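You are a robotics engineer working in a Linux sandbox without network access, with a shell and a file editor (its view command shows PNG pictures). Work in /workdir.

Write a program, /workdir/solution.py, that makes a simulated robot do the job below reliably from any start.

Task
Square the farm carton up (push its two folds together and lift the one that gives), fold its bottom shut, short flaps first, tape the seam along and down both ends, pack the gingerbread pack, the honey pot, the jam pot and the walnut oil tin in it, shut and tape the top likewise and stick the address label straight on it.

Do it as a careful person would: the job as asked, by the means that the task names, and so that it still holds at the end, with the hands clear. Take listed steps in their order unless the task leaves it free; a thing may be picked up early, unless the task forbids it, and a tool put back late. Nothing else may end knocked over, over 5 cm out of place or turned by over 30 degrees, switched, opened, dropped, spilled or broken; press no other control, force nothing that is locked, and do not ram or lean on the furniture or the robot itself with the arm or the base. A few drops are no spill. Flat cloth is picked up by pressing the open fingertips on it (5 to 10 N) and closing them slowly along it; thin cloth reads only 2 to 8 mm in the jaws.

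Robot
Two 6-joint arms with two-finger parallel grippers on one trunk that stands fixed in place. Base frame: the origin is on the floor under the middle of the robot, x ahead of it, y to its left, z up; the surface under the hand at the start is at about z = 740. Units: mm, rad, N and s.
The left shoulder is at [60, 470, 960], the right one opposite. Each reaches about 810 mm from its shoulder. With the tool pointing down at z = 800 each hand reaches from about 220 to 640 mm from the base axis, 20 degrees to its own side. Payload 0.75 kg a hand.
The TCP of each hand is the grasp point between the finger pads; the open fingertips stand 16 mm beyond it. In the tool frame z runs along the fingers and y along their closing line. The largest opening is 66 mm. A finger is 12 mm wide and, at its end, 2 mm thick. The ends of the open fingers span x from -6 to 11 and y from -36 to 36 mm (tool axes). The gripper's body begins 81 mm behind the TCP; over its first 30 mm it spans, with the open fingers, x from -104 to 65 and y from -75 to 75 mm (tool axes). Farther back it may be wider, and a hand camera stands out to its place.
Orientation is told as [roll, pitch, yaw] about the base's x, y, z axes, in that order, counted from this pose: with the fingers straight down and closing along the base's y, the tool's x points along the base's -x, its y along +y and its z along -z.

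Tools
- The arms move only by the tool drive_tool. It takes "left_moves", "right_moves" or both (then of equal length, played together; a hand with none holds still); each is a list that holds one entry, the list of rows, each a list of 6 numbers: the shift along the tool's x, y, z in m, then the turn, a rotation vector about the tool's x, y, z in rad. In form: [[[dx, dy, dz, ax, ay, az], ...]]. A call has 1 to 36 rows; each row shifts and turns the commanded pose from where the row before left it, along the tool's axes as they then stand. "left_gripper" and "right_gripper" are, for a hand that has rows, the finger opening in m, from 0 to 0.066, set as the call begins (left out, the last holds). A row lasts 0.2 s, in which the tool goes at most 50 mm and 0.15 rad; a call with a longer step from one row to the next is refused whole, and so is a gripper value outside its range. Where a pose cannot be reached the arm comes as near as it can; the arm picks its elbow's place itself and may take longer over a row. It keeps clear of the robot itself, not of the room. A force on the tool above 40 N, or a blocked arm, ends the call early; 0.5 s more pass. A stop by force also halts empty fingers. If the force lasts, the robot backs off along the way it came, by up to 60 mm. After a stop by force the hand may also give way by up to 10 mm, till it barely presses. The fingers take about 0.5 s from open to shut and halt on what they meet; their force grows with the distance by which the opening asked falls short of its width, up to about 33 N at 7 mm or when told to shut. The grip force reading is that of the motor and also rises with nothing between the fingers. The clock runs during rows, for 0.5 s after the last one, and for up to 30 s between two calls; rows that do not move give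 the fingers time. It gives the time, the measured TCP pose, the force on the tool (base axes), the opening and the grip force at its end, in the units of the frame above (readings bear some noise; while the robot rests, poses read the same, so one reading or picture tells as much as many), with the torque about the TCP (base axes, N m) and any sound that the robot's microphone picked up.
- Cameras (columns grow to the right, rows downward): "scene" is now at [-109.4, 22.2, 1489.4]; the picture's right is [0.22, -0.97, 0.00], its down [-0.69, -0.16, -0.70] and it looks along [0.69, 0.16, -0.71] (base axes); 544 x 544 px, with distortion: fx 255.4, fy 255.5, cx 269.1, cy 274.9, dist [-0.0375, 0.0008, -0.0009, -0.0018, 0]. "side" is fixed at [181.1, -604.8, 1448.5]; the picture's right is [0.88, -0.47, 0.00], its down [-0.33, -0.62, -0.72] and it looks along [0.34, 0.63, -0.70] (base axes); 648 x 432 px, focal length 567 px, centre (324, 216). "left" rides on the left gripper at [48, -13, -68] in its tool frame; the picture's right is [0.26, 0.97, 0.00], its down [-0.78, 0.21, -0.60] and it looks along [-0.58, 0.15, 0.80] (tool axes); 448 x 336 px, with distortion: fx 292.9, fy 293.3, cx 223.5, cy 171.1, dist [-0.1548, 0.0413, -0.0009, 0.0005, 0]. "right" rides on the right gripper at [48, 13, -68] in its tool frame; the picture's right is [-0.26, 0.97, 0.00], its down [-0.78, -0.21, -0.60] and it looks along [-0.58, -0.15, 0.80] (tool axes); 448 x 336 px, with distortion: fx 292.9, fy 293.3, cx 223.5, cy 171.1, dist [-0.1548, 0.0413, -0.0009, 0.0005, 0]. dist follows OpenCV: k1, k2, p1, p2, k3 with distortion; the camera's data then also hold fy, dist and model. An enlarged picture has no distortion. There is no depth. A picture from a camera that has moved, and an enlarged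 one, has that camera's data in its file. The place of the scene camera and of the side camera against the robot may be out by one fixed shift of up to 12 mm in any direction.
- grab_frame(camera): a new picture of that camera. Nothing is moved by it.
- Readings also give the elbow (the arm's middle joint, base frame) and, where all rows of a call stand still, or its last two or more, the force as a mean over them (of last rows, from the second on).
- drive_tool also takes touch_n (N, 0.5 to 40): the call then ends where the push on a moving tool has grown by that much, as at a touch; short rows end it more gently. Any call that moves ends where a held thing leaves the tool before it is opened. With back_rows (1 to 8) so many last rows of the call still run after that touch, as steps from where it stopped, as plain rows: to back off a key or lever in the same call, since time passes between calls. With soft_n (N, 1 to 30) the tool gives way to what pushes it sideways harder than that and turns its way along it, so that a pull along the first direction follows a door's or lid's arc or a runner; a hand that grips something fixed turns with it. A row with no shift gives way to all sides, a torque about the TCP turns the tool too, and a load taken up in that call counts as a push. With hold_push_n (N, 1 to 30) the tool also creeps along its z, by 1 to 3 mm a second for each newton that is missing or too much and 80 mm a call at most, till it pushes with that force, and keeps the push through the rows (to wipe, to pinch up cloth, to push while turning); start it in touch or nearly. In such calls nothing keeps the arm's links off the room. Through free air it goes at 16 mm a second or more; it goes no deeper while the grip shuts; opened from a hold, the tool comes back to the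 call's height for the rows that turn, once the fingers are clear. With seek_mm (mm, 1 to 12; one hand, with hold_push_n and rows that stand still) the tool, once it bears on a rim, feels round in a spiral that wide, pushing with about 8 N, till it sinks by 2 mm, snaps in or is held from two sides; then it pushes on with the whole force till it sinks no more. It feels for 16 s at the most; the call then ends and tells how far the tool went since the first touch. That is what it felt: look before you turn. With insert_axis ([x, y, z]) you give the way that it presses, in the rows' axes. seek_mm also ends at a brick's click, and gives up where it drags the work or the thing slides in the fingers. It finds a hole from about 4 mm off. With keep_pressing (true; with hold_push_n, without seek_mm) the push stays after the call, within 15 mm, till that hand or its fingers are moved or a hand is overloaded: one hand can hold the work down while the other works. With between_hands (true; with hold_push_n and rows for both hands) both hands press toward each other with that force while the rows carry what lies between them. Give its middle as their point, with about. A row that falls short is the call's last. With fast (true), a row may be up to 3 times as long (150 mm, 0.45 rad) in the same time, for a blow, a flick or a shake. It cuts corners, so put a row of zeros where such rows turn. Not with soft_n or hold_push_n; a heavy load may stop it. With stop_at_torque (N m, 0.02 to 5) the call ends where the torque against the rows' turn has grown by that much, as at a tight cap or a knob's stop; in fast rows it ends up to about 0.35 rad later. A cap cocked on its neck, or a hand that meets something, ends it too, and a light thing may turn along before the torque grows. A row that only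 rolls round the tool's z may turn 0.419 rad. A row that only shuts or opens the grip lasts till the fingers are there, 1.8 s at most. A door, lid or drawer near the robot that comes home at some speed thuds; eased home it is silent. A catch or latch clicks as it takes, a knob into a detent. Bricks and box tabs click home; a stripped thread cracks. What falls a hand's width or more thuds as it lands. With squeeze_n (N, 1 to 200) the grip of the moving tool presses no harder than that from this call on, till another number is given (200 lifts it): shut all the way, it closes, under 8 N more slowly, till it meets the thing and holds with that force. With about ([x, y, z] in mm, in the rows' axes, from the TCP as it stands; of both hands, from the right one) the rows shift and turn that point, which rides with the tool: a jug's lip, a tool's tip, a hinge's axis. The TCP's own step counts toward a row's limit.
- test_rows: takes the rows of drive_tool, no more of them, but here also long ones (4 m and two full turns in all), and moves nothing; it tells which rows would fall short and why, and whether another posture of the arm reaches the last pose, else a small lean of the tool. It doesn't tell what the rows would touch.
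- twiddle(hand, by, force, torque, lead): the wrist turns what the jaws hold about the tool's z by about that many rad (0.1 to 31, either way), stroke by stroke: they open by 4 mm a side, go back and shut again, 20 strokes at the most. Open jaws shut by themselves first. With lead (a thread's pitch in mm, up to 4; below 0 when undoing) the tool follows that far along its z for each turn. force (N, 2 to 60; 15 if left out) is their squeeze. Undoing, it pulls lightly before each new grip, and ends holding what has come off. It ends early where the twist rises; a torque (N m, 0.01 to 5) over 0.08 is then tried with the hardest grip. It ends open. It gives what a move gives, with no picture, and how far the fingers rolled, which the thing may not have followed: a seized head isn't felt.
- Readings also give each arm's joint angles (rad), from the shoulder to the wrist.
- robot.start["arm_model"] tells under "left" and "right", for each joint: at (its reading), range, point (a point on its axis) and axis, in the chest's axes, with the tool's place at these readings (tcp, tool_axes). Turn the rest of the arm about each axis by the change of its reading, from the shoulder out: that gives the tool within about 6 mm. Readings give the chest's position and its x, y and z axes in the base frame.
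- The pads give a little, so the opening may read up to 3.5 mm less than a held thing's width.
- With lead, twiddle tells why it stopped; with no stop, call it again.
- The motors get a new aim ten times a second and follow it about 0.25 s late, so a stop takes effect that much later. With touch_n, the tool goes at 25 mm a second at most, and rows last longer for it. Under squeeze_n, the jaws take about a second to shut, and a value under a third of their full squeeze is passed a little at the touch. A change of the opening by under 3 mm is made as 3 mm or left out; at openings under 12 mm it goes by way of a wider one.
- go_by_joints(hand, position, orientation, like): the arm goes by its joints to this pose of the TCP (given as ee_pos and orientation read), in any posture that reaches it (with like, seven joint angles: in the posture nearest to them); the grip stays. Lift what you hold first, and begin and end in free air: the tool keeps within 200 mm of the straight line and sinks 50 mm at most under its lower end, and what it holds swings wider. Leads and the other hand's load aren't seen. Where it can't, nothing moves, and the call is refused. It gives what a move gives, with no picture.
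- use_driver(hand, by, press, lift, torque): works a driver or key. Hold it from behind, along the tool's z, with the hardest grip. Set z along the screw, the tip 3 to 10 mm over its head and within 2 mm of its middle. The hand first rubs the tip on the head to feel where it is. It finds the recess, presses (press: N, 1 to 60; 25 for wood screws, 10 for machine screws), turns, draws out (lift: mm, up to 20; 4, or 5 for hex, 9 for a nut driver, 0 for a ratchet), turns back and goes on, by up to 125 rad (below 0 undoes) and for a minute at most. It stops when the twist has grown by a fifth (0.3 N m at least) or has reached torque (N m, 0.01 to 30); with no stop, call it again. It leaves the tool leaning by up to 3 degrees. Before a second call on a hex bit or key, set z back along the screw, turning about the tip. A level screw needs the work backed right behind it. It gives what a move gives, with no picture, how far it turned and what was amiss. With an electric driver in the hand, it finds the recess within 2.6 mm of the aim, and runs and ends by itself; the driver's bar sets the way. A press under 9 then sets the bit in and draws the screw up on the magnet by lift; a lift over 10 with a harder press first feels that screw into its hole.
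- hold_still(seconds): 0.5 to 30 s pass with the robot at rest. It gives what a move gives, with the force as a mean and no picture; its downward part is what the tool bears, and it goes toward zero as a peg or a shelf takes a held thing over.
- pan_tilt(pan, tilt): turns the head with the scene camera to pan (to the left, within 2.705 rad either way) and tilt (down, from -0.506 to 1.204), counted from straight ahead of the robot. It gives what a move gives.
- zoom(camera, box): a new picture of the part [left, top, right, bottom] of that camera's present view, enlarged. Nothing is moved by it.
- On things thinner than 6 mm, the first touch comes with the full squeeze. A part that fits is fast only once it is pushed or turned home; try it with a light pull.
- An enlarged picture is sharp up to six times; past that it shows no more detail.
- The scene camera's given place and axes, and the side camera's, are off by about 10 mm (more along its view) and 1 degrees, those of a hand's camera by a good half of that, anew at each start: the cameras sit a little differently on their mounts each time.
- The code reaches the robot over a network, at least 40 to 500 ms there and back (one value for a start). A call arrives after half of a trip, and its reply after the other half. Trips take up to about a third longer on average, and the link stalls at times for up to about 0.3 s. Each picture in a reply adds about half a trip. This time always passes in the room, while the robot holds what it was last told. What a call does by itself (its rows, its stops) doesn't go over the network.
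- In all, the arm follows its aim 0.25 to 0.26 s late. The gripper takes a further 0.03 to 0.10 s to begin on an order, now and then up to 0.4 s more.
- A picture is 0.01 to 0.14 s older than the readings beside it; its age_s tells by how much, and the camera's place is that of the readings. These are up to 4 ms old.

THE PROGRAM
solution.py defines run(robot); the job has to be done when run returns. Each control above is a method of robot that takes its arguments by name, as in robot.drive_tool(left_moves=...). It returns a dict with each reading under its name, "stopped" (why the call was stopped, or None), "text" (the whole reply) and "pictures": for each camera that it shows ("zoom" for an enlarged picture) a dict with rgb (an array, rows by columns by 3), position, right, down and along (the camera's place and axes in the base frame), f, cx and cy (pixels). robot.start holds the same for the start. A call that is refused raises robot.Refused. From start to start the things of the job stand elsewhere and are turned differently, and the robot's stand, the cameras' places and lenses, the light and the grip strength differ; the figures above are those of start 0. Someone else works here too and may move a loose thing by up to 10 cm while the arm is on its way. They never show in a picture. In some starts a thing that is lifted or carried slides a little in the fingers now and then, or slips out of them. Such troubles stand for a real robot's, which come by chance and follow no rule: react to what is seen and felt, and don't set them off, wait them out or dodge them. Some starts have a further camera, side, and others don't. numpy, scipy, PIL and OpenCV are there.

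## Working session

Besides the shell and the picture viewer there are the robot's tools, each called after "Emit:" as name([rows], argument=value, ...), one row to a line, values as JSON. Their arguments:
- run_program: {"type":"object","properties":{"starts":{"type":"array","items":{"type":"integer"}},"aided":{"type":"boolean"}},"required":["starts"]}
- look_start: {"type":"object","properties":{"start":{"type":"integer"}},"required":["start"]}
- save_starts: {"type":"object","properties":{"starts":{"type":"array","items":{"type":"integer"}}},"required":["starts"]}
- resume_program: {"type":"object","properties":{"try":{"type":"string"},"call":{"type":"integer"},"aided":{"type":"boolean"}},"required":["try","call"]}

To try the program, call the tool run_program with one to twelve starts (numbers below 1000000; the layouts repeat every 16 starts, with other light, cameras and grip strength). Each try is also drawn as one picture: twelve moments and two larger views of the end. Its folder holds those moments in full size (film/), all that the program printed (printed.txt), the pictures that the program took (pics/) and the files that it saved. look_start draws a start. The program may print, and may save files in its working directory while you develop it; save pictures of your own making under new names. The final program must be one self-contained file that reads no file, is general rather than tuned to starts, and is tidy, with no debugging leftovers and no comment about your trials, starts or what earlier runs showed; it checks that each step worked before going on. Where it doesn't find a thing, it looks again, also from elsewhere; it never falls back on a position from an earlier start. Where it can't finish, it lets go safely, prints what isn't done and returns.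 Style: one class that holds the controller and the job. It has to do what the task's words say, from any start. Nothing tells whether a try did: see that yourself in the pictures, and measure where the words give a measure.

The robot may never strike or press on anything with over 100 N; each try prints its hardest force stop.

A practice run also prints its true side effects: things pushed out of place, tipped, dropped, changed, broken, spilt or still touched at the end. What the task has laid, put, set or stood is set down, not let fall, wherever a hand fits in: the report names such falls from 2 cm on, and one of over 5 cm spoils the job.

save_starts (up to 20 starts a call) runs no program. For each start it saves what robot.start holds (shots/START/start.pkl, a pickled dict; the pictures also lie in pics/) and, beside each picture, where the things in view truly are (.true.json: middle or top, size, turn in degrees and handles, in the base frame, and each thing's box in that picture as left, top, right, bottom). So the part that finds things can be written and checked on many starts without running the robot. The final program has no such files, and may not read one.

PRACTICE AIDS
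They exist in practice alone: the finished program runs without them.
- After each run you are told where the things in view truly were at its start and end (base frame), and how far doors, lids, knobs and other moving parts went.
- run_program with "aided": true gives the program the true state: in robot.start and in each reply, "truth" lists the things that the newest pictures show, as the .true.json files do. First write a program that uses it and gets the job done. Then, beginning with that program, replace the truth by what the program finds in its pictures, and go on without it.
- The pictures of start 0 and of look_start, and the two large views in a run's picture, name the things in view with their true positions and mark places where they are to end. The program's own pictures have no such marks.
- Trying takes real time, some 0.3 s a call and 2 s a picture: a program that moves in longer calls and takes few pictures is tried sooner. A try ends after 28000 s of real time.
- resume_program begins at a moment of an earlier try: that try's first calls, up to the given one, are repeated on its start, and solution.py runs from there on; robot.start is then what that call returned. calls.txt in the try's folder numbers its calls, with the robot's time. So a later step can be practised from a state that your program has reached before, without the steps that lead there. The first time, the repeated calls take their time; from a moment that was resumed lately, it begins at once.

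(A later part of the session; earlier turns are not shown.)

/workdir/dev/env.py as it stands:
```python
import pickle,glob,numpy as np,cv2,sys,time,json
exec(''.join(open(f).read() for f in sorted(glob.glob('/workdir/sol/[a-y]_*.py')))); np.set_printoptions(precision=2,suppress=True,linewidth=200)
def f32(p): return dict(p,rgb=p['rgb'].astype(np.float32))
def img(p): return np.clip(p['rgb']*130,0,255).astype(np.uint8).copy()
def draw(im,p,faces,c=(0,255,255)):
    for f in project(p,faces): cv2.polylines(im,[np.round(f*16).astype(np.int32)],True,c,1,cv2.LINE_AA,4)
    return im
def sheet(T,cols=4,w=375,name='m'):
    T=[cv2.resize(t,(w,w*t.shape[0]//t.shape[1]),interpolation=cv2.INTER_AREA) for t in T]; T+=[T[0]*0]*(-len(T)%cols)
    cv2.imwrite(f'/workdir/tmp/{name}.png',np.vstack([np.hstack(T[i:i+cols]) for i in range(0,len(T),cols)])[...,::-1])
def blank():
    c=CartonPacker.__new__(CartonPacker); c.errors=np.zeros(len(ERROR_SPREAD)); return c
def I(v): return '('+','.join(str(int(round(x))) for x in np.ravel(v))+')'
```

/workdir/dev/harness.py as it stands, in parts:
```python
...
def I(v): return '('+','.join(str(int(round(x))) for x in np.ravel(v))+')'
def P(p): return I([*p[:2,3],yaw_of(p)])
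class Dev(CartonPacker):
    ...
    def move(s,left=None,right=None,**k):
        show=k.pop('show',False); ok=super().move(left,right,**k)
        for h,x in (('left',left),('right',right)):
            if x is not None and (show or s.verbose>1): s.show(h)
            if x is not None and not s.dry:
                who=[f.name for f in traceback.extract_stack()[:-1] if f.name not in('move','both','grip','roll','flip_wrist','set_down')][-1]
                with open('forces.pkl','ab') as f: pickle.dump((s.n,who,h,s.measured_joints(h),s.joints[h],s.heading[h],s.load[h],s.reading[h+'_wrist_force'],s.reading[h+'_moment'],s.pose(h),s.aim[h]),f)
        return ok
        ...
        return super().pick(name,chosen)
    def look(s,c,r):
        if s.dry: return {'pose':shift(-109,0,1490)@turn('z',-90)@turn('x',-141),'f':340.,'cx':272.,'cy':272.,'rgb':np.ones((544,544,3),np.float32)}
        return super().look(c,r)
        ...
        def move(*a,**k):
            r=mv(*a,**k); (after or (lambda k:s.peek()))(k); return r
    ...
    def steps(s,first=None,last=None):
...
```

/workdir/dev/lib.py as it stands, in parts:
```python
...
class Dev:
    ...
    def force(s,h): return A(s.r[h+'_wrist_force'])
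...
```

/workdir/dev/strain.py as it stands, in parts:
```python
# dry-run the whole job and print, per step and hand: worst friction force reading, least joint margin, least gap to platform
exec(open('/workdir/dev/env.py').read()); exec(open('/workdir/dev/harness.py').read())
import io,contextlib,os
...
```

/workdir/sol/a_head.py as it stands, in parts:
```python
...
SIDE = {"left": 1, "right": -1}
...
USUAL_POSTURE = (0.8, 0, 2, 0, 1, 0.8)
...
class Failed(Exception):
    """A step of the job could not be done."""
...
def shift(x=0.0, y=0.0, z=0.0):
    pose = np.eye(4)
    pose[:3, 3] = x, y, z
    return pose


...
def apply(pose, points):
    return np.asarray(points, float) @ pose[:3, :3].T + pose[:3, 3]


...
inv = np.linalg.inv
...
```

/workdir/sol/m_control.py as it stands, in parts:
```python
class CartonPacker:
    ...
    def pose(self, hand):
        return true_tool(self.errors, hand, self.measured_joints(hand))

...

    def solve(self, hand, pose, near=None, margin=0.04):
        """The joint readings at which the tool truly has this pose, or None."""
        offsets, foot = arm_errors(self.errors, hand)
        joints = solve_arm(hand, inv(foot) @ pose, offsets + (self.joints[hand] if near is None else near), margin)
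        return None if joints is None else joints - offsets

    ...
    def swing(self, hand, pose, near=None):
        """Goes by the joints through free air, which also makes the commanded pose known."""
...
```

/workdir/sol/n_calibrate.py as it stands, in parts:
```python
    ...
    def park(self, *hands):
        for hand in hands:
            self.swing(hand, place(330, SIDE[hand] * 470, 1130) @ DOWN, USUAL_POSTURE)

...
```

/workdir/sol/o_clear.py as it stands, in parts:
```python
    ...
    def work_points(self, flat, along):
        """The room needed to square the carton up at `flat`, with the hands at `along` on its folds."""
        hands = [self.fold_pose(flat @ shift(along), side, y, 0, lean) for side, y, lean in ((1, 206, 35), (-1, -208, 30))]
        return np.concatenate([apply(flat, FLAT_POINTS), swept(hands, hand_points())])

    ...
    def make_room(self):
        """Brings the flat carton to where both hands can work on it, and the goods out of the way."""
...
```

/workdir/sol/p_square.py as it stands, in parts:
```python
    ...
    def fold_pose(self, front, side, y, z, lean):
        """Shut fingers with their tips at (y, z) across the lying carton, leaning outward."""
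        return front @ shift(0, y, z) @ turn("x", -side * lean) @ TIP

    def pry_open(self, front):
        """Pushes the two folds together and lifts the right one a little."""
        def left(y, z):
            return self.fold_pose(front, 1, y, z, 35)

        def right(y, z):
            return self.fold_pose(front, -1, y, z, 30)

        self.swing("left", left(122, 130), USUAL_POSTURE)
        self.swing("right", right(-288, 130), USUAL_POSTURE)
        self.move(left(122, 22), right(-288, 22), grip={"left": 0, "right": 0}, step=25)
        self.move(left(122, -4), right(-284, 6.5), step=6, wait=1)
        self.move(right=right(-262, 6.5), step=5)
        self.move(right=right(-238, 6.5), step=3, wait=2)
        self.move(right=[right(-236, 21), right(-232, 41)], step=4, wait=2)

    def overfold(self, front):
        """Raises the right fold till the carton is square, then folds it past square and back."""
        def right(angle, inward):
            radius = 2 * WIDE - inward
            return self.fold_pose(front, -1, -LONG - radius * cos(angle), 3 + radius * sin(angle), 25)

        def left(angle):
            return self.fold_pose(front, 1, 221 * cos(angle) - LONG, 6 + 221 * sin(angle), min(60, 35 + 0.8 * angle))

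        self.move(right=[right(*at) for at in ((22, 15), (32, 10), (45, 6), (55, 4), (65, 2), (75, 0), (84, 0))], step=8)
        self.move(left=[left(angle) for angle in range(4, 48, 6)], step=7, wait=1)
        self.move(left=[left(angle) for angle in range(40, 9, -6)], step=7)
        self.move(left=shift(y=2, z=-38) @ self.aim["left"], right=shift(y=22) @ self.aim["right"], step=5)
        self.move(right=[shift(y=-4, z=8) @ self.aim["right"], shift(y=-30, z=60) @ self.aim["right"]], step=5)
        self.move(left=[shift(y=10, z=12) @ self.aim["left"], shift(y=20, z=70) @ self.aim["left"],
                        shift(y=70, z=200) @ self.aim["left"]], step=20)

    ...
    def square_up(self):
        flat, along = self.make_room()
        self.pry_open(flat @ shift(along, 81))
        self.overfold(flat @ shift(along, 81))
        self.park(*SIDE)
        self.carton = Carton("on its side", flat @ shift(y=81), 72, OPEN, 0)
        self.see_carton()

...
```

```bash
cd /workdir; cat sol/r_tape.py sol/s_pack.py sol/t_label.py sol/y_job.py
```

```text
    # ---------------------------------------------------------------- the tape gun

    def gun_handle(self, gun, raised=0.0):
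        """The upright hand at the handle of the gun, which is raised by this angle about its nose."""
        handle = apply(gun @ shift(*GUN_NOSE) @ turn("y", raised), np.subtract(GUN_GRASP, GUN_NOSE))
        return place(*handle, yaw_of(gun)) @ DOWN

    def take_gun(self, gun):
        """Lifts the gun by its handle. It tips in the fingers till the handle rests against the hand."""
        self.swing("right", shift(z=HOVER) @ self.gun_handle(gun), USUAL_POSTURE)
        self.move(right=shift(z=60) @ self.gun_handle(gun), grip={"right": 56})
        self.move(right=shift(z=-3) @ self.gun_handle(gun), step=12)
        self.grip(right=0, wait=4)
        self.load["right"] = GUN_LOAD
        self.move(right=[self.gun_handle(gun, raised) for raised in range(0, 46, 5)], step=14)
        self.move(right=shift(z=80) @ self.aim["right"], step=20)
        self.gun_grip = shift(-11) @ shift(*GUN_GRASP) @ turn("y", -38) @ DOWN

    def gun_pose(self, top, x, z, steep, y=0.0):
        """The tool pose with the roller at (x, z) over the seam and the gun raised by `steep`."""
        return top @ shift(x, y, z) @ turn("y", steep) @ turn("x", 90) @ self.gun_grip

    def roll(self, top, *path, **options):
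        return self.move(right=[self.gun_pose(top, *at) for at in path], **options)

    def lay_tape(self, top):
        """Rolls up the far wall, along the seam and down the near wall. The aim lies inside the carton."""
        self.roll(top, (132, -45, 88), step=12)
        self.roll(top, (100, -45, 89), step=5, wait=1)
        self.roll(top, (100, -2, 89), (112, 12, 86), (110, 20, 84), (101, 12, 82), (94, 1, 80), step=5)
        self.roll(top, (-15, 1, 80), step=8)
        self.move(left=self.seam_pose(top, 30), step=12)
        self.move(left=[self.flap_pose(top, 1, -75, 90, 20, 35), self.flap_pose(top, 1, -40, 90, 28, 25),
                        self.flap_pose(top, 1, -40, 90, 28, -12)], grip={"left": 0}, step=14)
        self.roll(top, (-12, 38, 78), (-5, 42, 68), step=12)
        self.flip_wrist("right", inv(self.gun_grip)[:3, 3], self.gun_pose(top, 0, 42, 38), (1.5, -0.2, 2, 1.9, -0.5, 0.4))
        self.roll(top, (10, 25, 38), (10, -14, 38), step=6)
        self.roll(top, (-105, -14, 38), step=8)
        self.roll(top, (-122, -10, 38), (-136, -10, 38), (-126, -12, 38), (-94, -8, 38), step=5)
        self.roll(top, (-94, -42, 38), step=6, wait=1)
        self.roll(top, (-128, -36, 38), (-150, -12, 38), (-160, 60, 38), (-100, 110, 45), step=14)

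    def put_gun_back(self, gun):
        self.flip_wrist("right", (0, 0, 0), place(330, -330, 1120, 45) @ turn("y", -10) @ DOWN, (0.5, -0.5, 2, 0, 1, 0))
        self.move(right=shift(z=90) @ self.gun_handle(gun, 41))
        self.move(right=shift(z=20) @ self.gun_handle(gun, 41), step=18)
        self.move(right=[self.gun_handle(gun, raised) for raised in range(41, 0, -5)] + [shift(z=-4) @ self.gun_handle(gun)],
                  step=9, wait=1)
        self.load["right"] = NO_LOAD
        self.grip(right=50)
        self.move(right=[shift(z=z) @ self.gun_handle(gun) for z in (50, HOVER)], step=16)

    def tape(self):
        """Tapes the upper face, which the left hand keeps shut."""
        top = self.upper_face()
        gun = self.find("tape gun") @ GUN_ROLLER
        self.take_gun(gun)
        lay = self.things.pop("tape gun")
        rise = 932 - top[2, 3]
        self.roll(top, (160, 40 + 0.6 * rise, 45, -260), (150, 25 + 0.3 * rise, 70, -140), (135, 25, 80, -70),
                  step=25, wait=1)
        self.see_gun()
        self.roll(top, (135, 20, 80), step=16)
        self.lay_tape(top)
        self.put_gun_back(gun)
        self.things["tape gun"] = lay
        self.move(left=[shift(z=40) @ self.aim["left"], shift(y=200, z=100) @ self.aim["left"]])
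        self.park(*SIDE)
        self.see_carton()

    # ---------------------------------------------------------------- turning over and packing

    def tip_over(self, box, spot):
        """Takes the carton between the fingertips of both hands and lays it on its far end at `spot`."""
        def tips(middle, side, roll, gap=0.0):
            return middle @ turn("y", roll - 20) @ shift(y=side * (WIDE + 4 + gap)) @ turn("x", -side * 52) @ TIP

        first, last = box @ shift(-28, 0, 123), spot @ shift(-13, 0, 142)
        for hand, side in SIDE.items():
            self.swing(hand, shift(z=130) @ tips(first, side, 15, 70), (0.7, 0.3, 2.1, 1.45, 0.6, -0.5))
        self.both(lambda s: tips(first, s, 0, 25), grip={"left": 0, "right": 0}, step=22)
        self.both(lambda s: tips(first, s, 0), step=6)
        way = [(shift(z=lift) @ blend(first, last, min(1, roll / 60)), roll) for lift, roll in
               ((0, 0), (0, 0), (30, 3), (65, 20), (75, 40), (70, 60), (50, 75), (10, 75), (-6, 75))]
        self.both(lambda s: [tips(middle, s, roll) for middle, roll in way], step=14, wait=1,
                  between_hands=True, hold_push_n=10)
        self.both(lambda s: tips(last, s, 75, 35), step=8)
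        self.both(lambda s: shift(z=110) @ tips(last, s, 30, 80))

    def turn_upright(self, lying, spot):
        """Takes the carton, lying on its end, by the long top flaps and stands it on its taped bottom."""
        middle = lying @ shift(-113, 0, 114)
        self.stand_up(middle, middle, WIDE + 2, (169, 116), spot, WALL + FLAP)

    def splay_long_flaps(self, box):
        """Bends both long flaps outward till they lie level. They spring back half way and leave room for a hand."""
        def inner_tip(side, angle, radius, gap=0.0):
            y, z = WIDE + radius * sin(angle) - gap * cos(angle), WALL + 3 + radius * cos(angle) + gap * sin(angle)
            return box @ shift(0, side * (y + 34), z) @ TIP

        for hand, side in SIDE.items():
            self.swing(hand, inner_tip(side, 0, 125, 14), USUAL_POSTURE)
        self.both(lambda s: inner_tip(s, 0, 58, 14), grip={"left": 66, "right": 66}, step=18)
        self.both(lambda s: [inner_tip(s, angle, 58) for angle in range(0, 101, 10)], step=9, wait=1)
        self.both(lambda s: [inner_tip(s, *at) for at in ((70, 60), (45, 62, 8), (20, 130))], step=16)

    def way_in(self, name, box):
        """The hand's poses beside the carton, over it, and where it sets the thing down inside."""
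        hand, _, _, pitch, spot = GOODS[name]
        grasp = box @ shift(z=FLOOR) @ spot @ self.holds(name, [pitch])[0]
        side, (x, y, z) = SIDE[hand], grasp[:3, 3]
        return [shift(x, y + side * out, CARRY) @ turn("x", -side * 14) @ shift(-x, -y, -z) @ grasp
                for out in (230, 15)] + [grasp]

    def packing_holds(self, name, pose, box, room=5):
        """The holds by which a thing can be brought from `pose` into the carton, the best first."""
        way = self.way_in(name, box)
        holds = [(self.grasp_room(name, pose @ hold), hold) for hold in self.holds(name, [GOODS[name][3]])]
        holds.sort(key=lambda pair: 10 * np.linalg.norm(rotation_vector(inv(pose @ pair[1]) @ way[0])) - min(20, pair[0]))
        return [hold for free, hold in holds
                if free > room and self.can_follow(GOODS[name][0], [pose @ hold, at_height(pose @ hold, CARRY)] + way)]

    def pack(self, name, box):
        """Brings a thing in over the long flap on its side, sets it down and leaves the same way."""
        hand, (beside, above, grasp) = GOODS[name][0], self.way_in(name, box)
        self.pick(name, lambda pose: self.packing_holds(name, pose, box)[0])
        self.move(**{hand: [at_height(self.aim[hand], CARRY), beside, above]})
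        self.move(**{hand: shift(z=105) @ grasp}, step=16)
        self.set_down(hand, grasp)
        clear = grasp @ shift(z=-26)
        self.move(**{hand: [clear, shift(z=70) @ clear, above, beside]}, step=20)
        del self.things[name]

    # ---------------------------------------------------------------- the top

    def shut_top(self, top):
        """Folds the short flaps in, traps both with the right hand's open fingers, and shuts the long ones."""
        rim = top @ turn("z", 90) @ shift(z=-4)

        def left(y, z):
            return self.short_flap_tip(rim, 1, 25, 0, y, z, 40) @ turn("z", 180)

        def right(y, z, opening=44):
            """The far fingertip is at (y, z)."""
            return rim @ shift(-40, opening / 2 + 2 - y, z) @ turn("y", -max(0, z) / 6) @ turn("z", 180) @ TIP

        def long_flap(side, *path):
            return [self.flap_pose(top, side, -55 - 20 * side, *at, pitch=12 - 8 * side) for at in path]

        self.swing("left", left(150, 125))
        self.swing("right", right(134, 125))
        self.move(left(140, 68), right(134, 68), grip={"left": 0, "right": 44}, step=12)
        self.move([left(*at) for at in ((114, 68), (90, 66), (70, 52), (62, 30), (62, 2), (66, -15))],
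                  [right(*at) for at in ((114, 68), (90, 64), (70, 52), (58, 30), (54, 0), (50, -27))], step=9)
        self.move(right=right(30, -29), step=8)
        self.move(right=right(35, -29, 66), grip={"right": 66}, wait=2)
        self.move(left=[left(75, 10), left(140, 110)], step=15)
        self.move(left=long_flap(1, (-45, 150, 10)))
        self.move(left=long_flap(1, (-70, 90, 0), (-72, 62, 0)), step=14)
        self.move(left=long_flap(1, *((angle, 58, 4) for angle in (-50, -30, -10, 10, 30, 45))), step=9)
        self.move(right=right(2, -24, 0), grip={"right": 0}, wait=1)
        self.move(right=shift(y=-15, z=130) @ self.aim["right"], step=16)
        self.move(left=long_flap(1, (55, 56, 4), (70, 54, 2), (90, 52, 0), (90, 52, -14)), step=9)
        self.swing("right", long_flap(-1, (-45, 150, 10))[0])
        self.move(right=long_flap(-1, (-70, 90, 0), (-72, 62, 0)), step=14)
        self.move(right=long_flap(-1, *((angle, 58, 6) for angle in (-50, -30, -10, 10, 30)),
                                  (55, 55, 4), (70, 50, 2), (90, 44, -7)), step=9)
        self.hold_seam(top)

    # ---------------------------------------------------------------- the label

    def label_tips(self, frame, x, z, tilt=30.0):
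        """The left hand, nearly level and closing up and down, with its fingertips at (x, z)."""
        return frame @ shift(x, 0, z) @ turn("y", tilt - 90) @ turn("z", 90) @ TIP

    def take_label(self):
        """Pinches the end of the label that stands out over the feeder and peels it off."""
        edge = self.find("label") @ shift(-50, 0, 75)
        self.swing("left", self.label_tips(edge, -40, 90), USUAL_POSTURE)
        self.move(left=self.label_tips(edge, -25, 0), grip={"left": 24})
        self.move(left=self.label_tips(edge, 11, 0), step=8, wait=1)
        self.grip(left=0)
        self.move(left=[self.label_tips(edge, 10, 6), self.label_tips(edge, -20, 25)], step=6)
        self.move(left=self.label_tips(edge, -60, 80), step=12)

    def lay_label(self, spot):
        """Touches the label's free end down first, lays it along and presses it on with the right hand."""
        def dab(x, y, z):
            return spot @ shift(x, y, z) @ turn("x", 25) @ turn("z", -90) @ TIP

        self.move(left=[shift(z=70) @ self.aim["left"], self.label_tips(spot, -14, 110)])
        self.move(left=self.label_tips(spot, -14, 56), step=8)
        self.move(left=[self.label_tips(spot, *at) for at in ((-23, 40), (-28, 24), (-30, 8, 28))], step=5, wait=1)
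        self.swing("right", dab(30, -6, 90), USUAL_POSTURE)
        self.move(right=dab(30, 0, 15), grip={"right": 0})
        self.move(right=dab(30, 0, -7), step=5, wait=1)
        self.grip(left=16)
        self.move(left=self.label_tips(spot, -66, 12, 28), step=6)
        self.move(left=[self.label_tips(spot, -100, 80, 28), shift(y=200) @ self.label_tips(spot, -60, 160, 50)])
        self.move(right=dab(30, 0, 14), step=12)
        for x, y in ((0, 0), (-38, 0), (-38, 21), (0, 21), (38, 21), (38, -21), (0, -21), (-38, -21)):
            self.move(right=[dab(x, y, 14), dab(x, y, 5), dab(x, y, -6)], step=9, wait=1)
            self.move(right=dab(x, y, 14), step=12)
        self.move(right=dab(0, -80, 120))
        self.park(*SIDE)

    # ---------------------------------------------------------------- the job

    def turn_over(self):
        self.tip_over(self.carton.pose, place(400, -30))
        self.park(*SIDE)
        self.turn_upright(self.see_carton(posture="on its end", pose=place(400, -30), flaps=OPEN), BOX_SPOT)
        self.park(*SIDE)
        self.see_carton(posture="upright", pose=BOX_SPOT)

    def pack_all(self):
        self.splay_long_flaps(self.carton.pose)
        for name in GOODS:
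            self.park(*SIDE)
            self.pack(name, self.see_carton(flaps=SPLAYED))
        self.park(*SIDE)
        self.see_carton()

    def close_top(self):
        self.shut_top(self.upper_face())
        self.see_carton(flaps=SHUT)

    def stick_label(self):
        spot = self.upper_face() @ shift(0, 36, 1.5)
        self.take_label()
        self.lay_label(spot)
```

```bash
cd /workdir; python3 - <<'E'
import re
p='sol/p_square.py'; s=open(p).read()
a=s.index("    def pry_open"); b=s.index("    def overfold")
s=s[:a]+'''    def pry_open(self, front, height):
        """Pushes the two folds together and lifts the right one; False if the carton stays flat.

        The push has a lever of a few millimetres only, and only if the right fingertips bear on the
        crease itself, `height` over the table.
        """
        def left(y, z):
            return self.fold_pose(front, 1, y, z, 45)

        def right(y, z, lean=32):
            return self.fold_pose(front, -1, y, z, lean)

        def tip(hand):
            return apply(inv(front) @ self.pose(hand), (0, 0, 16))

        self.swing("left", left(122, 130), USUAL_POSTURE)
        self.swing("right", right(-288, 130), USUAL_POSTURE)
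        self.move(left(115, 22), right(-282, 22), grip={"left": 0, "right": 0}, step=25)
        self.move(left(115, -4), right(-282, -4), step=5, wait=1)
        z = level = tip("right")[2] + height
        for y in range(-282, -265, 4):
            self.move(right=right(y, z), step=4)
            z += 0.8 * np.clip(level - tip("right")[2], -2, 2)
        self.move(right=right(-261, z), step=3, wait=1)
        for y in range(-258, -213, 4):
            self.move(right=right(y, z + 20), step=4, wait=1)
            if max(self.force(hand) for hand in SIDE) > 29 or tip("right")[1] > -250:
                break
        span = np.linalg.norm(tip("left") - tip("right"))
        if span > 372:
            self.move(right=[right(y + 2, z + 38), right(-240, 60), right(-234, 84)], step=5, wait=1)
            if np.linalg.norm(tip("left") - tip("right")) < span - 8 and self.force("right") > 4:
                return True
        self.move(right=[right(-256, 25), right(-262, 6, 5), right(-284, 6, 5)], step=5)
        self.move(left(132, 60), right(-288, 60, 5), step=15)
        self.park(*SIDE)
        return False

'''+s[b:]
s=s.replace("((22, 15), (32, 10), (45, 6),","((45, 6),")
s=s.replace("min(60, 35 + 0.8 * angle))","min(60, 45 + 0.5 * angle))")
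s=s.replace('''        flat, along = self.make_room()
        self.pry_open(flat @ shift(along, 81))
''','''        for height in (7.8, 7, 8.6) * 3:
            flat, along = self.make_room()
            if self.pry_open(flat @ shift(along, 81), height):
                break
        else:
            raise Failed("the flat carton doesn't give")
''')
open(p,'w').write(s)
p='sol/m_control.py'; s=open(p).read()
s=s.replace('''    def solve(self''','''    def force(self, hand):
        return np.linalg.norm(self.reading[hand + "_wrist_force"])

    def solve(self''',1)
open(p,'w').write(s)
p='sol/o_clear.py'; s=open(p).read()
s=s.replace("((1, 206, 35), (-1, -208, 30))","((1, 202, 45), (-1, -206, 32))")
open(p,'w').write(s)
p='dev/harness.py'; s=open(p).read()
s=s.replace('''    def look(s,c,r):''','''    def pry_open(s,front,height):
        if s.dry:
            with suppress(AttributeError): super().pry_open(front,height)
            return True
        n=s.n; ok=super().pry_open(front,height); print('  pry',n,s.n,P(front),height,ok,I(s.force('right'))); return ok
    def look(s,c,r):''')
open(p,'w').write(s)
E
cat dev/dry2.py | head -60; dev/b 1 <<'E'
def run(robot):
    Dev(robot).steps(None,'shut')
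E
```

```text
import sys,re,pickle,os,io,contextlib,runpy,glob,json,traceback
import numpy as np
src=open('/workdir/solution.py').read(); G=runpy.run_path('/workdir/solution.py')
st=pickle.load(open('/workdir/shots/%s/start.pkl'%(sys.argv[1] if len(sys.argv)>1 else 12),'rb'))
st['truth']=[x for f in glob.glob('/workdir/shots/%s/pics/*.true.json'%(sys.argv[1] if len(sys.argv)>1 else 12)) for x in json.load(open(f))['things']]
class Fake:
    start=st; number=int(sys.argv[1])
    class Refused(Exception): pass
    def __getattr__(s,name):
        def f(**k):
            r={'stopped':None,'text':'','dry':1}
            if 'camera' in k: r['pictures']={k['camera']:st['pictures'][k['camera']],'zoom':st['pictures'][k['camera']]}
            return r
        return f
os.chdir('/workdir/tmp'); out=io.StringIO()
try:
    with contextlib.redirect_stdout(out): G['run'](Fake())
    print('dry ok')
except Exception as e:
    tb=traceback.extract_tb(e.__traceback__); print('DRY FAIL',repr(e),[f'{t.name}:{t.line[:70]}' for t in tb[1:4]])
if len(sys.argv)>2: print(out.getvalue())
m=re.search(r"Dev\(robot,'(\w+)','(\w+)'\)",src)
if m: print('resume',m[1],pickle.load(open(f'/workdir/runs/{m[1]}/marks.pkl','rb'))[m[2]][0])
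dry ok
```

Emit:
run_program(starts=[1,6,10], aided=true)

```text
start 1: the program ran to its end; ended at 260 s after 147 calls; force stops 0; side effects: fp carton front bottom is still touched; picture: runs/100_start1/film.png
truly, at the start (base frame, mm): farm carton middle [450.0, -90.0, 742.0], turned -90.0 degrees; gingerbread pack middle [327.0, 157.0, 761.0], turned 119.0 degrees; farm carton inside top [400.0, -90.0, 823.0], turned -90.0 degrees; honey pot middle [379.0, -433.0, 769.0], turned -105.0 degrees; jam pot middle [498.0, -404.0, 769.0], turned 65.0 degrees; walnut oil tin middle [377.0, 294.0, 774.0], turned -36.0 degrees; address label middle [548.0, 150.0, 815.0], turned -90.0 degrees; farm carton left bottom flap middle [358.0, -60.0, 748.0], turned to 0.0 degrees (shut 90.0, open 0.0); farm carton left wall middle [450.0, -60.0, 748.0], turned to 2.0 degrees (shut 90.0, open 0.0); farm carton front bottom flap middle [354.0, -90.0, 742.0], turned to 0.0 degrees (shut 90.0, open 0.0); farm carton left top flap middle [542.0, -60.0, 748.0], turned to 0.0 degrees (shut 90.0, open 0.0); label feeder middle [581.0, 150.0, 777.0], turned -90.0 degrees; farm carton back bottom flap middle [354.0, -250.0, 751.0], turned to 0.0 degrees (shut 90.0, open 0.0); farm carton back wall middle [450.0, -250.0, 751.0], turned to 178.0 degrees (shut 90.0, open 0.0); farm carton right wall middle [450.0, -280.0, 745.0], turned to 2.0 degrees (shut 90.0, open 0.0); farm carton back top flap middle [546.0, -250.0, 751.0], turned to 0.0 degrees (shut 90.0, open 0.0)
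truly, at the end (base frame, mm): farm carton middle [271.0, 37.0, 792.0], turned -91.0 degrees; gingerbread pack middle [296.0, 357.0, 761.0], turned 45.0 degrees; farm carton inside top [258.0, 37.0, 887.0], turned -91.0 degrees; honey pot middle [301.0, -402.0, 769.0], turned -104.0 degrees; jam pot middle [498.0, -404.0, 769.0], turned 65.0 degrees; walnut oil tin middle [377.0, 294.0, 774.0], turned -36.0 degrees; address label middle [548.0, 150.0, 815.0], turned -90.0 degrees; red tape gun middle [469.0, -563.0, 769.0], turned 5.0 degrees; farm carton left bottom flap middle [218.0, 118.0, 899.0], turned to -1.2 degrees (shut 90.0, open 0.0); farm carton left wall middle [302.0, 116.0, 862.0], turned to 65.8 degrees (shut 90.0, open 0.0); farm carton right bottom flap middle [212.0, -107.0, 897.0], turned to -0.7 degrees (shut 90.0, open 0.0)
truly, parts that move: farm carton left bottom flap turns from 90 (shut) to 0 (open) degrees: 0 at the start, -4 to 2.3 on the way, -1.2 at the end; farm carton left wall turns from 90 (shut) to 0 (open) degrees: 2 at the start, 2 to 130.7 on the way, 65.8 at the end; farm carton front bottom flap turns from 90 (shut) to 0 (open) degrees: 0 at the start, 0 to 2.3 on the way, 1.1 at the end; farm carton left top flap turns from 90 (shut) to 0 (open) degrees: 0 at the start, 0 to 1.8 on the way, 1.4 at the end; farm carton back bottom flap turns from 90 (shut) to 0 (open) degrees: 0 at the start, -0.2 to 0.1 on the way, -0.2 at the end; farm carton back wall turns from 90 (shut) to 0 (open) degrees: 178 at the start, 49.3 to 178 on the way, 101.4 at the end; farm carton right wall turns from 90 (shut) to 0 (open) degrees: 2 at the start, 2 to 130.7 on the way, 78.6 at the end; farm carton back top flap turns from 90 (shut) to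 0 (open) degrees: 0 at the start, 0 to 0 on the way, 0 at the end
== cal 61
  pry 102 121 (390,-58,4) 7.8 True (10)
   130 s side (399,-60,3) 73 (0,3,0,1) 0.997 (0,-1) 
== squared 130
   144 s side (399,-60,3) 73 (0,3,0,1) 0.997 (129,-96) 
FAILED standing the carton isn't seen bottom up ['stand_bottom_up', 'see_carton', 'see_carton']
#144 l p(330,471,1129) e(0,1,-1) r(0,0,0) F(7,0,5) w49.5
#144 r p(331,-470,1130) e(1,0,0) r(0,0,0) F(9,1,7) w49.5
     lb=-1 lw=66 rb=-1 ('(271,37,792)', -91.0, 23)

start 6: the program ran to its end; ended at 283 s after 194 calls; force stops 0; side effects: none; picture: runs/100_start6/film.png
truly, at the start (base frame, mm): farm carton middle [339.0, 80.0, 742.0], turned -99.0 degrees; gingerbread pack middle [251.0, 327.0, 761.0], turned -13.0 degrees; farm carton inside top [290.0, 88.0, 823.0], turned -99.0 degrees; honey pot middle [218.0, -236.0, 769.0], turned 55.0 degrees; jam pot middle [384.0, -225.0, 769.0], turned -70.0 degrees; walnut oil tin middle [313.0, 449.0, 774.0], turned -149.0 degrees; address label middle [383.0, 306.0, 815.0], turned -75.0 degrees; farm carton back wall middle [314.0, -78.0, 751.0], turned to 178.0 degrees (shut 90.0, open 0.0); farm carton back top flap middle [409.0, -93.0, 751.0], turned to 0.0 degrees (shut 90.0, open 0.0); farm carton back bottom flap middle [219.0, -62.0, 751.0], turned to 0.0 degrees (shut 90.0, open 0.0); label feeder middle [415.0, 315.0, 777.0], turned -75.0 degrees; farm carton front top flap middle [434.0, 65.0, 742.0], turned to 0.0 degrees (shut 90.0, open 0.0); farm carton left wall middle [344.0, 110.0, 748.0], turned to 2.0 degrees (shut 90.0, open 0.0); farm carton left top flap middle [435.0, 95.0, 748.0], turned to 0.0 degrees (shut 90.0, open 0.0);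 farm carton front bottom flap middle [244.0, 95.0, 742.0], turned to 0.0 degrees (shut 90.0, open 0.0); farm carton left bottom flap middle [252.0, 125.0, 748.0], turned to 0.0 degrees (shut 90.0, open 0.0)
truly, at the end (base frame, mm): farm carton middle [380.0, 18.0, 742.0], turned -90.0 degrees; gingerbread pack middle [251.0, 327.0, 761.0], turned -13.0 degrees; farm carton inside top [331.0, 17.0, 824.0], turned -90.0 degrees; honey pot middle [296.0, -507.0, 769.0], turned 55.0 degrees; jam pot middle [548.0, -308.0, 769.0], turned -70.0 degrees; walnut oil tin middle [313.0, 449.0, 774.0], turned -149.0 degrees; address label middle [383.0, 306.0, 815.0], turned -75.0 degrees; red tape gun middle [396.0, -383.0, 769.0], turned 9.0 degrees; label feeder middle [415.0, 315.0, 777.0], turned -75.0 degrees
truly, parts that move: farm carton back wall turns from 90 (shut) to 0 (open) degrees: 178 at the start, 178 to 178 on the way, 178 at the end; farm carton back top flap turns from 90 (shut) to 0 (open) degrees: 0 at the start, 0 to 0 on the way, 0 at the end; farm carton back bottom flap turns from 90 (shut) to 0 (open) degrees: 0 at the start, 0 to 0.5 on the way, 0.5 at the end; farm carton front top flap turns from 90 (shut) to 0 (open) degrees: 0 at the start, 0 to 0 on the way, 0 at the end; farm carton left wall turns from 90 (shut) to 0 (open) degrees: 2 at the start, 2 to 2 on the way, 2 at the end; farm carton left top flap turns from 90 (shut) to 0 (open) degrees: 0 at the start, 0 to 0 on the way, 0 at the end; farm carton front bottom flap turns from 90 (shut) to 0 (open) degrees: 0 at the start, 0 to 0.1 on the way, -0 at the end; farm carton left bottom flap turns from 90 (shut) to 0 (open) degrees: 0 at the start, 0 to 0.4 on the way, 0.4 at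 the end
== cal 61
FAILED squared the flat carton can't be brought within reach ['square_up', 'make_room']
#191 l p(329,471,1131) e(-1,1,1) r(0,0,0) F(1,0,-3) w0.0
#191 r p(330,-471,1132) e(0,-1,2) r(0,0,0) F(0,0,-4) w0.0
      ('(380,18,742)', -90.0, 0)

start 10: the program ran to its end; ended at 223 s after 132 calls; force stops 0; side effects: none; picture: runs/100_start10/film.png
truly, at the start (base frame, mm): farm carton middle [274.0, -55.0, 742.0], turned -68.0 degrees; gingerbread pack middle [279.0, 168.0, 761.0], turned 160.0 degrees; farm carton inside top [228.0, -74.0, 823.0], turned -68.0 degrees; honey pot middle [214.0, -417.0, 769.0], turned 2.0 degrees; jam pot middle [308.0, -415.0, 769.0], turned -97.0 degrees; walnut oil tin middle [340.0, 261.0, 774.0], turned 65.0 degrees; address label middle [539.0, 67.0, 815.0], turned -81.0 degrees; farm carton back wall middle [334.0, -203.0, 751.0], turned to 178.0 degrees (shut 90.0, open 0.0); farm carton left top flap middle [348.0, 8.0, 748.0], turned to 0.0 degrees (shut 90.0, open 0.0); farm carton back top flap middle [424.0, -166.0, 751.0], turned to 0.0 degrees (shut 90.0, open 0.0); farm carton front top flap middle [363.0, -18.0, 742.0], turned to 0.0 degrees (shut 90.0, open 0.0); farm carton back bottom flap middle [245.0, -239.0, 751.0], turned to 0.0 degrees (shut 90.0, open 0.0); farm carton left wall middle [262.0, -27.0, 748.0], turned to 2.0 degrees (shut 90.0, open 0.0); label feeder middle [572.0, 72.0, 777.0], turned -81.0 degrees; farm carton left bottom flap middle [177.0, -62.0, 748.0], turned to 0.0 degrees (shut 90.0, open 0.0); leaflet middle [679.0, -241.0, 873.0], turned -104.0 degrees
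truly, at the end (base frame, mm): farm carton middle [385.0, -22.0, 780.0], turned -85.0 degrees; gingerbread pack middle [305.0, 353.0, 761.0], turned 180.0 degrees; honey pot middle [214.0, -417.0, 769.0], turned 2.0 degrees; jam pot middle [308.0, -415.0, 769.0], turned -97.0 degrees; walnut oil tin middle [334.0, 279.0, 774.0], turned 0.0 degrees; address label middle [539.0, 67.0, 815.0], turned -81.0 degrees; red tape gun middle [429.0, -585.0, 769.0], turned -10.0 degrees; farm carton right wall middle [377.0, -161.0, 852.0], turned to 72.2 degrees (shut 90.0, open 0.0); farm carton right top flap middle [465.0, -153.0, 878.0], turned to 0.1 degrees (shut 90.0, open 0.0); farm carton right bottom flap middle [288.0, -169.0, 826.0], turned to 0.1 degrees (shut 90.0, open 0.0); farm carton back wall middle [347.0, -78.0, 929.0], turned to 107.8 degrees (shut 90.0, open 0.0)
truly, parts that move: farm carton back wall turns from 90 (shut) to 0 (open) degrees: 178 at the start, 49.9 to 178 on the way, 107.8 at the end; farm carton left top flap turns from 90 (shut) to 0 (open) degrees: 0 at the start, 0 to 0.4 on the way, 0.4 at the end; farm carton back top flap turns from 90 (shut) to 0 (open) degrees: 0 at the start, 0 to 0 on the way, 0 at the end; farm carton front top flap turns from 90 (shut) to 0 (open) degrees: 0 at the start, -0.1 to 4.1 on the way, 2.3 at the end; farm carton back bottom flap turns from 90 (shut) to 0 (open) degrees: 0 at the start, 0 to 0 on the way, 0 at the end; farm carton left wall turns from 90 (shut) to 0 (open) degrees: 2 at the start, 2 to 130.1 on the way, 72.2 at the end; farm carton left bottom flap turns from 90 (shut) to 0 (open) degrees: 0 at the start, 0 to 0 on the way, 0 at the end; farm carton front bottom flap turns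 from 90 (shut) to 0 (open) degrees: 0 at the start, 0 to 1.1 on the way, 1.1 at the end
== cal 61
  pry 102 119 (349,-19,5) 7.8 True (12)
   129 s side (359,-18,5) 72 (0,0,0,0) 0.000 (-19,3) 
FAILED squared the carton isn't seen on its side ['square_up', 'see_carton', 'see_carton']
#129 l p(329,472,1132) e(-1,2,2) r(0,0,1) F(2,-1,-5) w0.0
#129 r p(330,-470,1130) e(0,0,0) r(0,0,0) F(-1,0,-6) w0.0
     bw=108 rb=0 rt=0 rw=72 ('(385,-22,780)', -85.0, 16)
```

View /workdir/runs/100_start1/film.png

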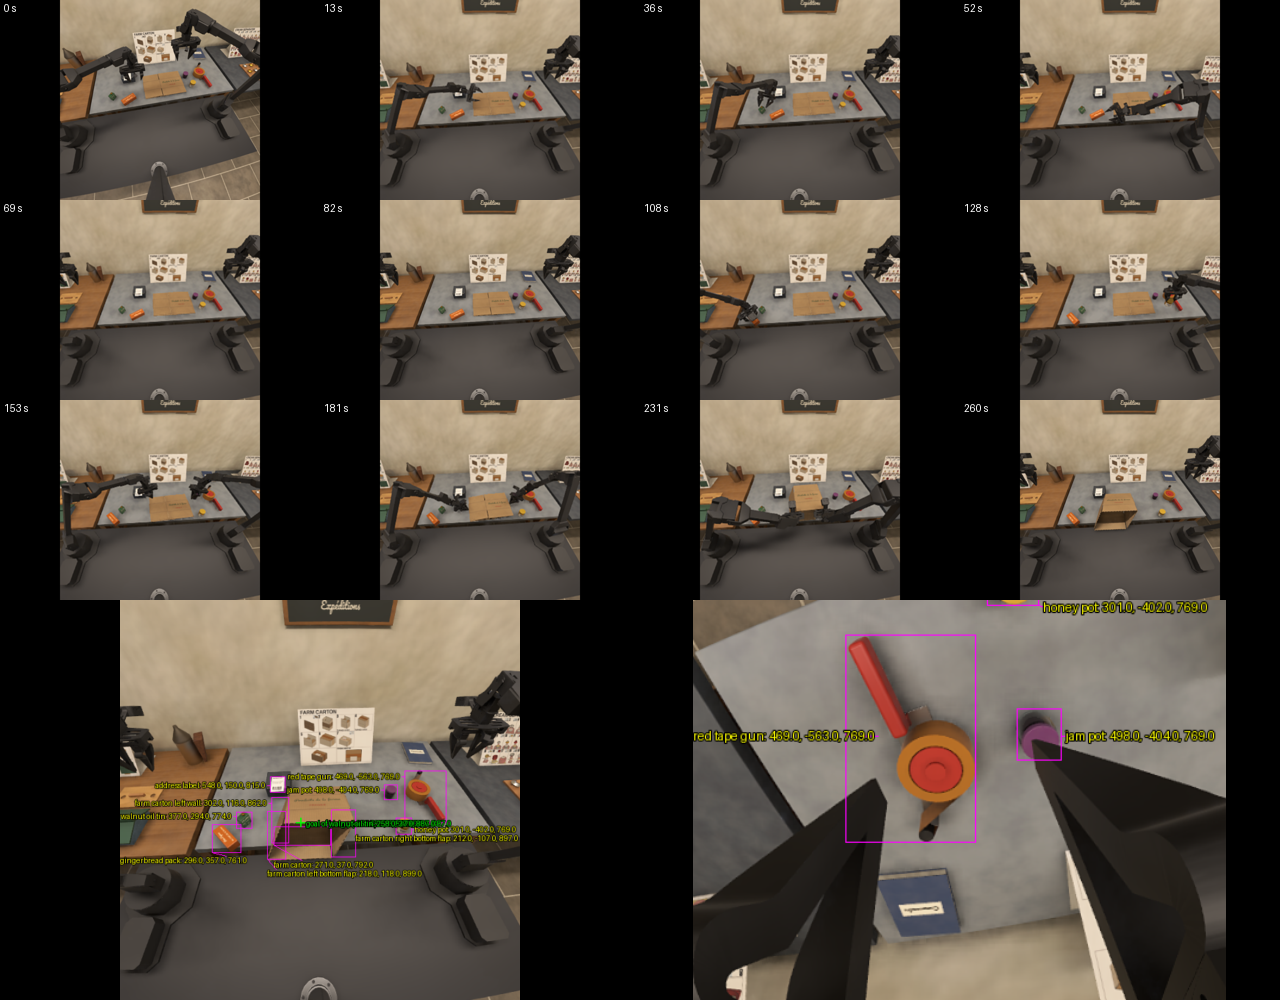

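View /workdir/runs/100_start10/film.png

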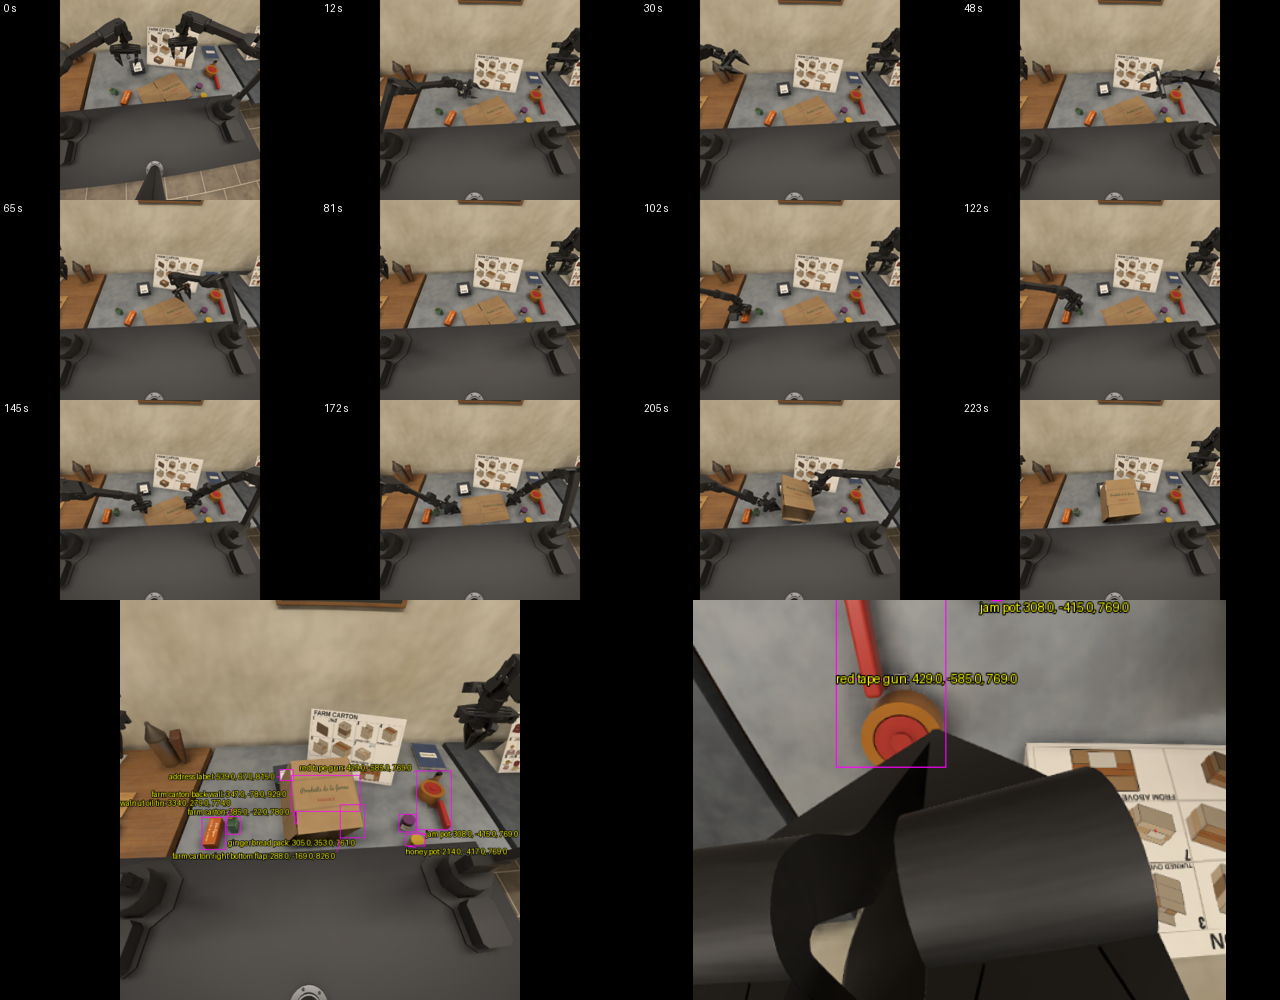

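```bash
cd /workdir; cat tmp/f.py; python3 tmp/f.py 100_start1 stand_up; python3 tmp/f.py 100_start10 overfold;  python3 tmp/f.py 100_start6 drag | head -40
```

```text
exec(open('/workdir/dev/env.py').read())
for fn in sorted(glob.glob(f'/workdir/runs/{sys.argv[1]}*/forces.pkl')):
    f=open(fn,'rb'); print(fn.split('/')[-2]); last=None
    while True:
        try: n,who,h,qm,q,hd,load,F,M,p,a=pickle.load(f)
        except EOFError: break
        if who in sys.argv[2:]: print(('\n' if n!=last else '')+f" {n} {h[0]} tip{I(apply(p,(0,0,16)))} e{I(apply(p,(0,0,16))-apply(a,(0,0,16)))} F{I(F)}",end=''); last=n
    print()
100_start1

 133 l tip(237,6,873) e(-2,0,-1) F(0,-3,3) 133 r tip(248,-212,873) e(-2,1,0) F(0,2,4)
 134 l tip(288,18,823) e(1,1,-1) F(-1,-2,3) 134 r tip(298,-201,823) e(0,1,-1) F(-3,-7,3)
 135 l tip(289,18,822) e(1,1,-1) F(-3,-2,7) 135 r tip(299,-201,823) e(1,2,-1) F(-2,-5,3)
 136 l tip(257,111,1008) e(2,1,-1) F(-7,10,-4) 136 r tip(257,-112,1008) e(2,-2,0) F(-9,-11,-6)
 137 l tip(363,94,990) e(-23,-16,24) F(-24,7,24) 137 r tip(388,-116,983) e(2,-6,17) F(-14,-14,17)
 138 l tip(342,112,981) e(0,2,5) F(3,-2,10) 138 r tip(343,-110,986) e(1,0,10) F(5,5,16)
 139 l tip(342,112,981) e(0,2,5) F(0,0,2) 139 r tip(342,-110,986) e(0,0,10) F(-2,-2,-1)
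 140 l tip(345,111,1039) e(0,1,0) F(-9,10,-6) 140 r tip(345,-112,1039) e(0,-2,0) F(-11,-12,-8)
100_start10

100_start10

 120 r tip(363,-148,903) e(2,-3,1) F(-7,-9,1)
 121 l tip(345,25,902) e(0,1,-3) F(0,3,-6)
 122 l tip(341,89,783) e(2,1,-2) F(-6,5,3)
 123 l tip(340,90,747) e(0,-1,0) F(-5,4,5) 123 r tip(360,-123,905) e(-1,0,3) F(-8,-8,2)
 124 r tip(362,-155,961) e(2,-2,-2) F(-1,0,-7)
 125 l tip(341,160,946) e(2,-1,0) F(1,-1,-5)
100_start6

 96 l tip(279,162,771) e(-1,1,0) F(2,-3,3) 96 r tip(259,-142,770) e(-2,-2,-1) F(2,1,3)
 97 l tip(280,161,750) e(1,1,5) F(-2,7,18) 97 r tip(259,-140,752) e(-2,0,7) F(-7,-17,28)
 98 l tip(309,84,749) e(0,0,4) F(-8,15,13) 98 r tip(337,-209,753) e(3,7,8) F(-8,0,14)
 99 l tip(308,84,901) e(-1,0,0) F(-1,1,-6) 99 r tip(335,-217,902) e(1,-1,1) F(0,0,-6)
 105 l tip(281,91,771) e(-2,-1,0) F(2,-4,4) 105 r tip(287,-208,771) e(-2,1,0) F(3,1,4)
 106 l tip(281,92,751) e(-1,0,6) F(-4,9,20) 106 r tip(286,-207,750) e(-2,1,5) F(-6,-13,29)
 107 l tip(285,84,749) e(1,0,4) F(-5,13,11) 107 r tip(287,-211,752) e(3,5,7) F(3,6,4)
 108 l tip(283,84,901) e(-1,0,0) F(0,1,-6) 108 r tip(286,-217,901) e(2,-1,0) F(0,0,-6)
 114 l tip(285,87,772) e(0,0,1) F(2,-3,3) 114 r tip(289,-213,771) e(-1,0,0) F(2,1,3)
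 115 l tip(285,86,752) e(0,-1,7) F(-3,8,20) 115 r tip(289,-213,750) e(-1,0,5) F(-6,-13,28)
 116 l tip(286,83,749) e(2,-1,4) F(-5,13,10) 116 r tip(288,-213,753) e(4,3,8) F(5,3,1)
 117 l tip(283,83,902) e(-1,-1,1) F(0,1,-6) 117 r tip(283,-215,901) e(-1,1,0) F(0,1,-6)
 123 l tip(285,86,771) e(-1,-1,0) F(1,-3,4) 123 r tip(286,-214,770) e(-3,-1,-1) F(1,1,4)
 124 l tip(284,86,751) e(-1,-1,6) F(-7,10,20) 124 r tip(285,-214,749) e(-3,-1,4) F(-10,-15,29)
 125 l tip(286,83,750) e(2,-1,5) F(-6,13,12) 125 r tip(285,-213,752) e(1,3,7) F(2,-1,7)
 126 l tip(282,83,902) e(-2,-1,1) F(0,0,-6) 126 r tip(284,-215,901) e(0,1,0) F(0,0,-6)
 132 l tip(284,86,771) e(-1,-1,0) F(2,-2,4) 132 r tip(287,-214,770) e(-2,-1,-1) F(3,1,4)
 133 l tip(284,86,752) e(0,-1,7) F(-4,9,19) 133 r tip(287,-213,750) e(-3,0,5) F(-7,-12,28)
 134 l tip(285,83,749) e(1,-1,4) F(-6,13,14) 134 r tip(286,-213,752) e(2,3,7) F(5,0,6)
 135 l tip(282,83,902) e(-2,-1,1) F(-1,0,-6) 135 r tip(284,-215,902) e(0,1,1) F(0,0,-6)
 141 l tip(284,86,770) e(-1,-1,-1) F(3,-3,4) 141 r tip(287,-214,771) e(-2,0,0) F(2,2,4)
 142 l tip(284,85,752) e(0,-2,7) F(-2,7,20) 142 r tip(287,-214,749) e(-2,0,4) F(-6,-12,28)
 143 l tip(285,83,749) e(1,-1,4) F(-7,14,13) 143 r tip(287,-213,752) e(3,3,7) F(4,0,8)
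 144 l tip(284,85,902) e(0,1,1) F(-1,2,-6) 144 r tip(285,-215,901) e(1,1,0) F(1,-1,-6)
 150 l tip(284,86,770) e(-2,-1,-1) F(1,-2,3) 150 r tip(286,-214,770) e(-3,-1,-1) F(2,0,4)
 151 l tip(285,86,751) e(-1,-1,6) F(-4,7,19) 151 r tip(286,-213,750) e(-3,0,5) F(-7,-14,28)
 152 l tip(285,84,749) e(1,0,4) F(-6,13,13) 152 r tip(286,-213,752) e(2,3,7) F(4,1,6)
 153 l tip(282,83,901) e(-2,-1,0) F(0,1,-6) 153 r tip(284,-215,902) e(0,1,1) F(0,0,-6)
 159 l tip(284,87,772) e(-1,0,1) F(1,-3,3) 159 r tip(287,-214,771) e(-2,-1,0) F(3,0,4)
 160 l tip(285,86,751) e(-1,-1,6) F(-4,8,20) 160 r tip(287,-213,750) e(-1,0,5) F(-7,-12,28)
 161 l tip(286,84,749) e(2,0,4) F(-6,13,13) 161 r tip(286,-213,752) e(2,3,7) F(3,0,6)
 162 l tip(282,84,901) e(-2,0,0) F(-2,0,-6) 162 r tip(285,-215,902) e(1,1,1) F(0,0,-6)
 168 l tip(283,87,771) e(-2,0,0) F(1,-2,4) 168 r tip(288,-213,770) e(-1,0,-1) F(2,0,2)
 169 l tip(284,86,751) e(0,-1,6) F(-3,6,18) 169 r tip(288,-213,750) e(-1,1,5) F(-6,-12,26)
 170 l tip(286,82,750) e(2,-2,5) F(-4,10,11) 170 r tip(287,-213,752) e(3,3,7) F(4,2,5)
 171 l tip(282,84,900) e(-2,0,-1) F(0,1,-6) 171 r tip(283,-215,902) e(-1,1,1) F(0,1,-5)
 177 l tip(284,87,771) e(-1,0,0) F(2,-2,4) 177 r tip(287,-214,771) e(-2,-1,0) F(3,1,4)
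 178 l tip(285,85,752) e(0,-2,7) F(-2,8,18) 178 r tip(287,-213,750) e(-1,0,5) F(-6,-13,27)
```

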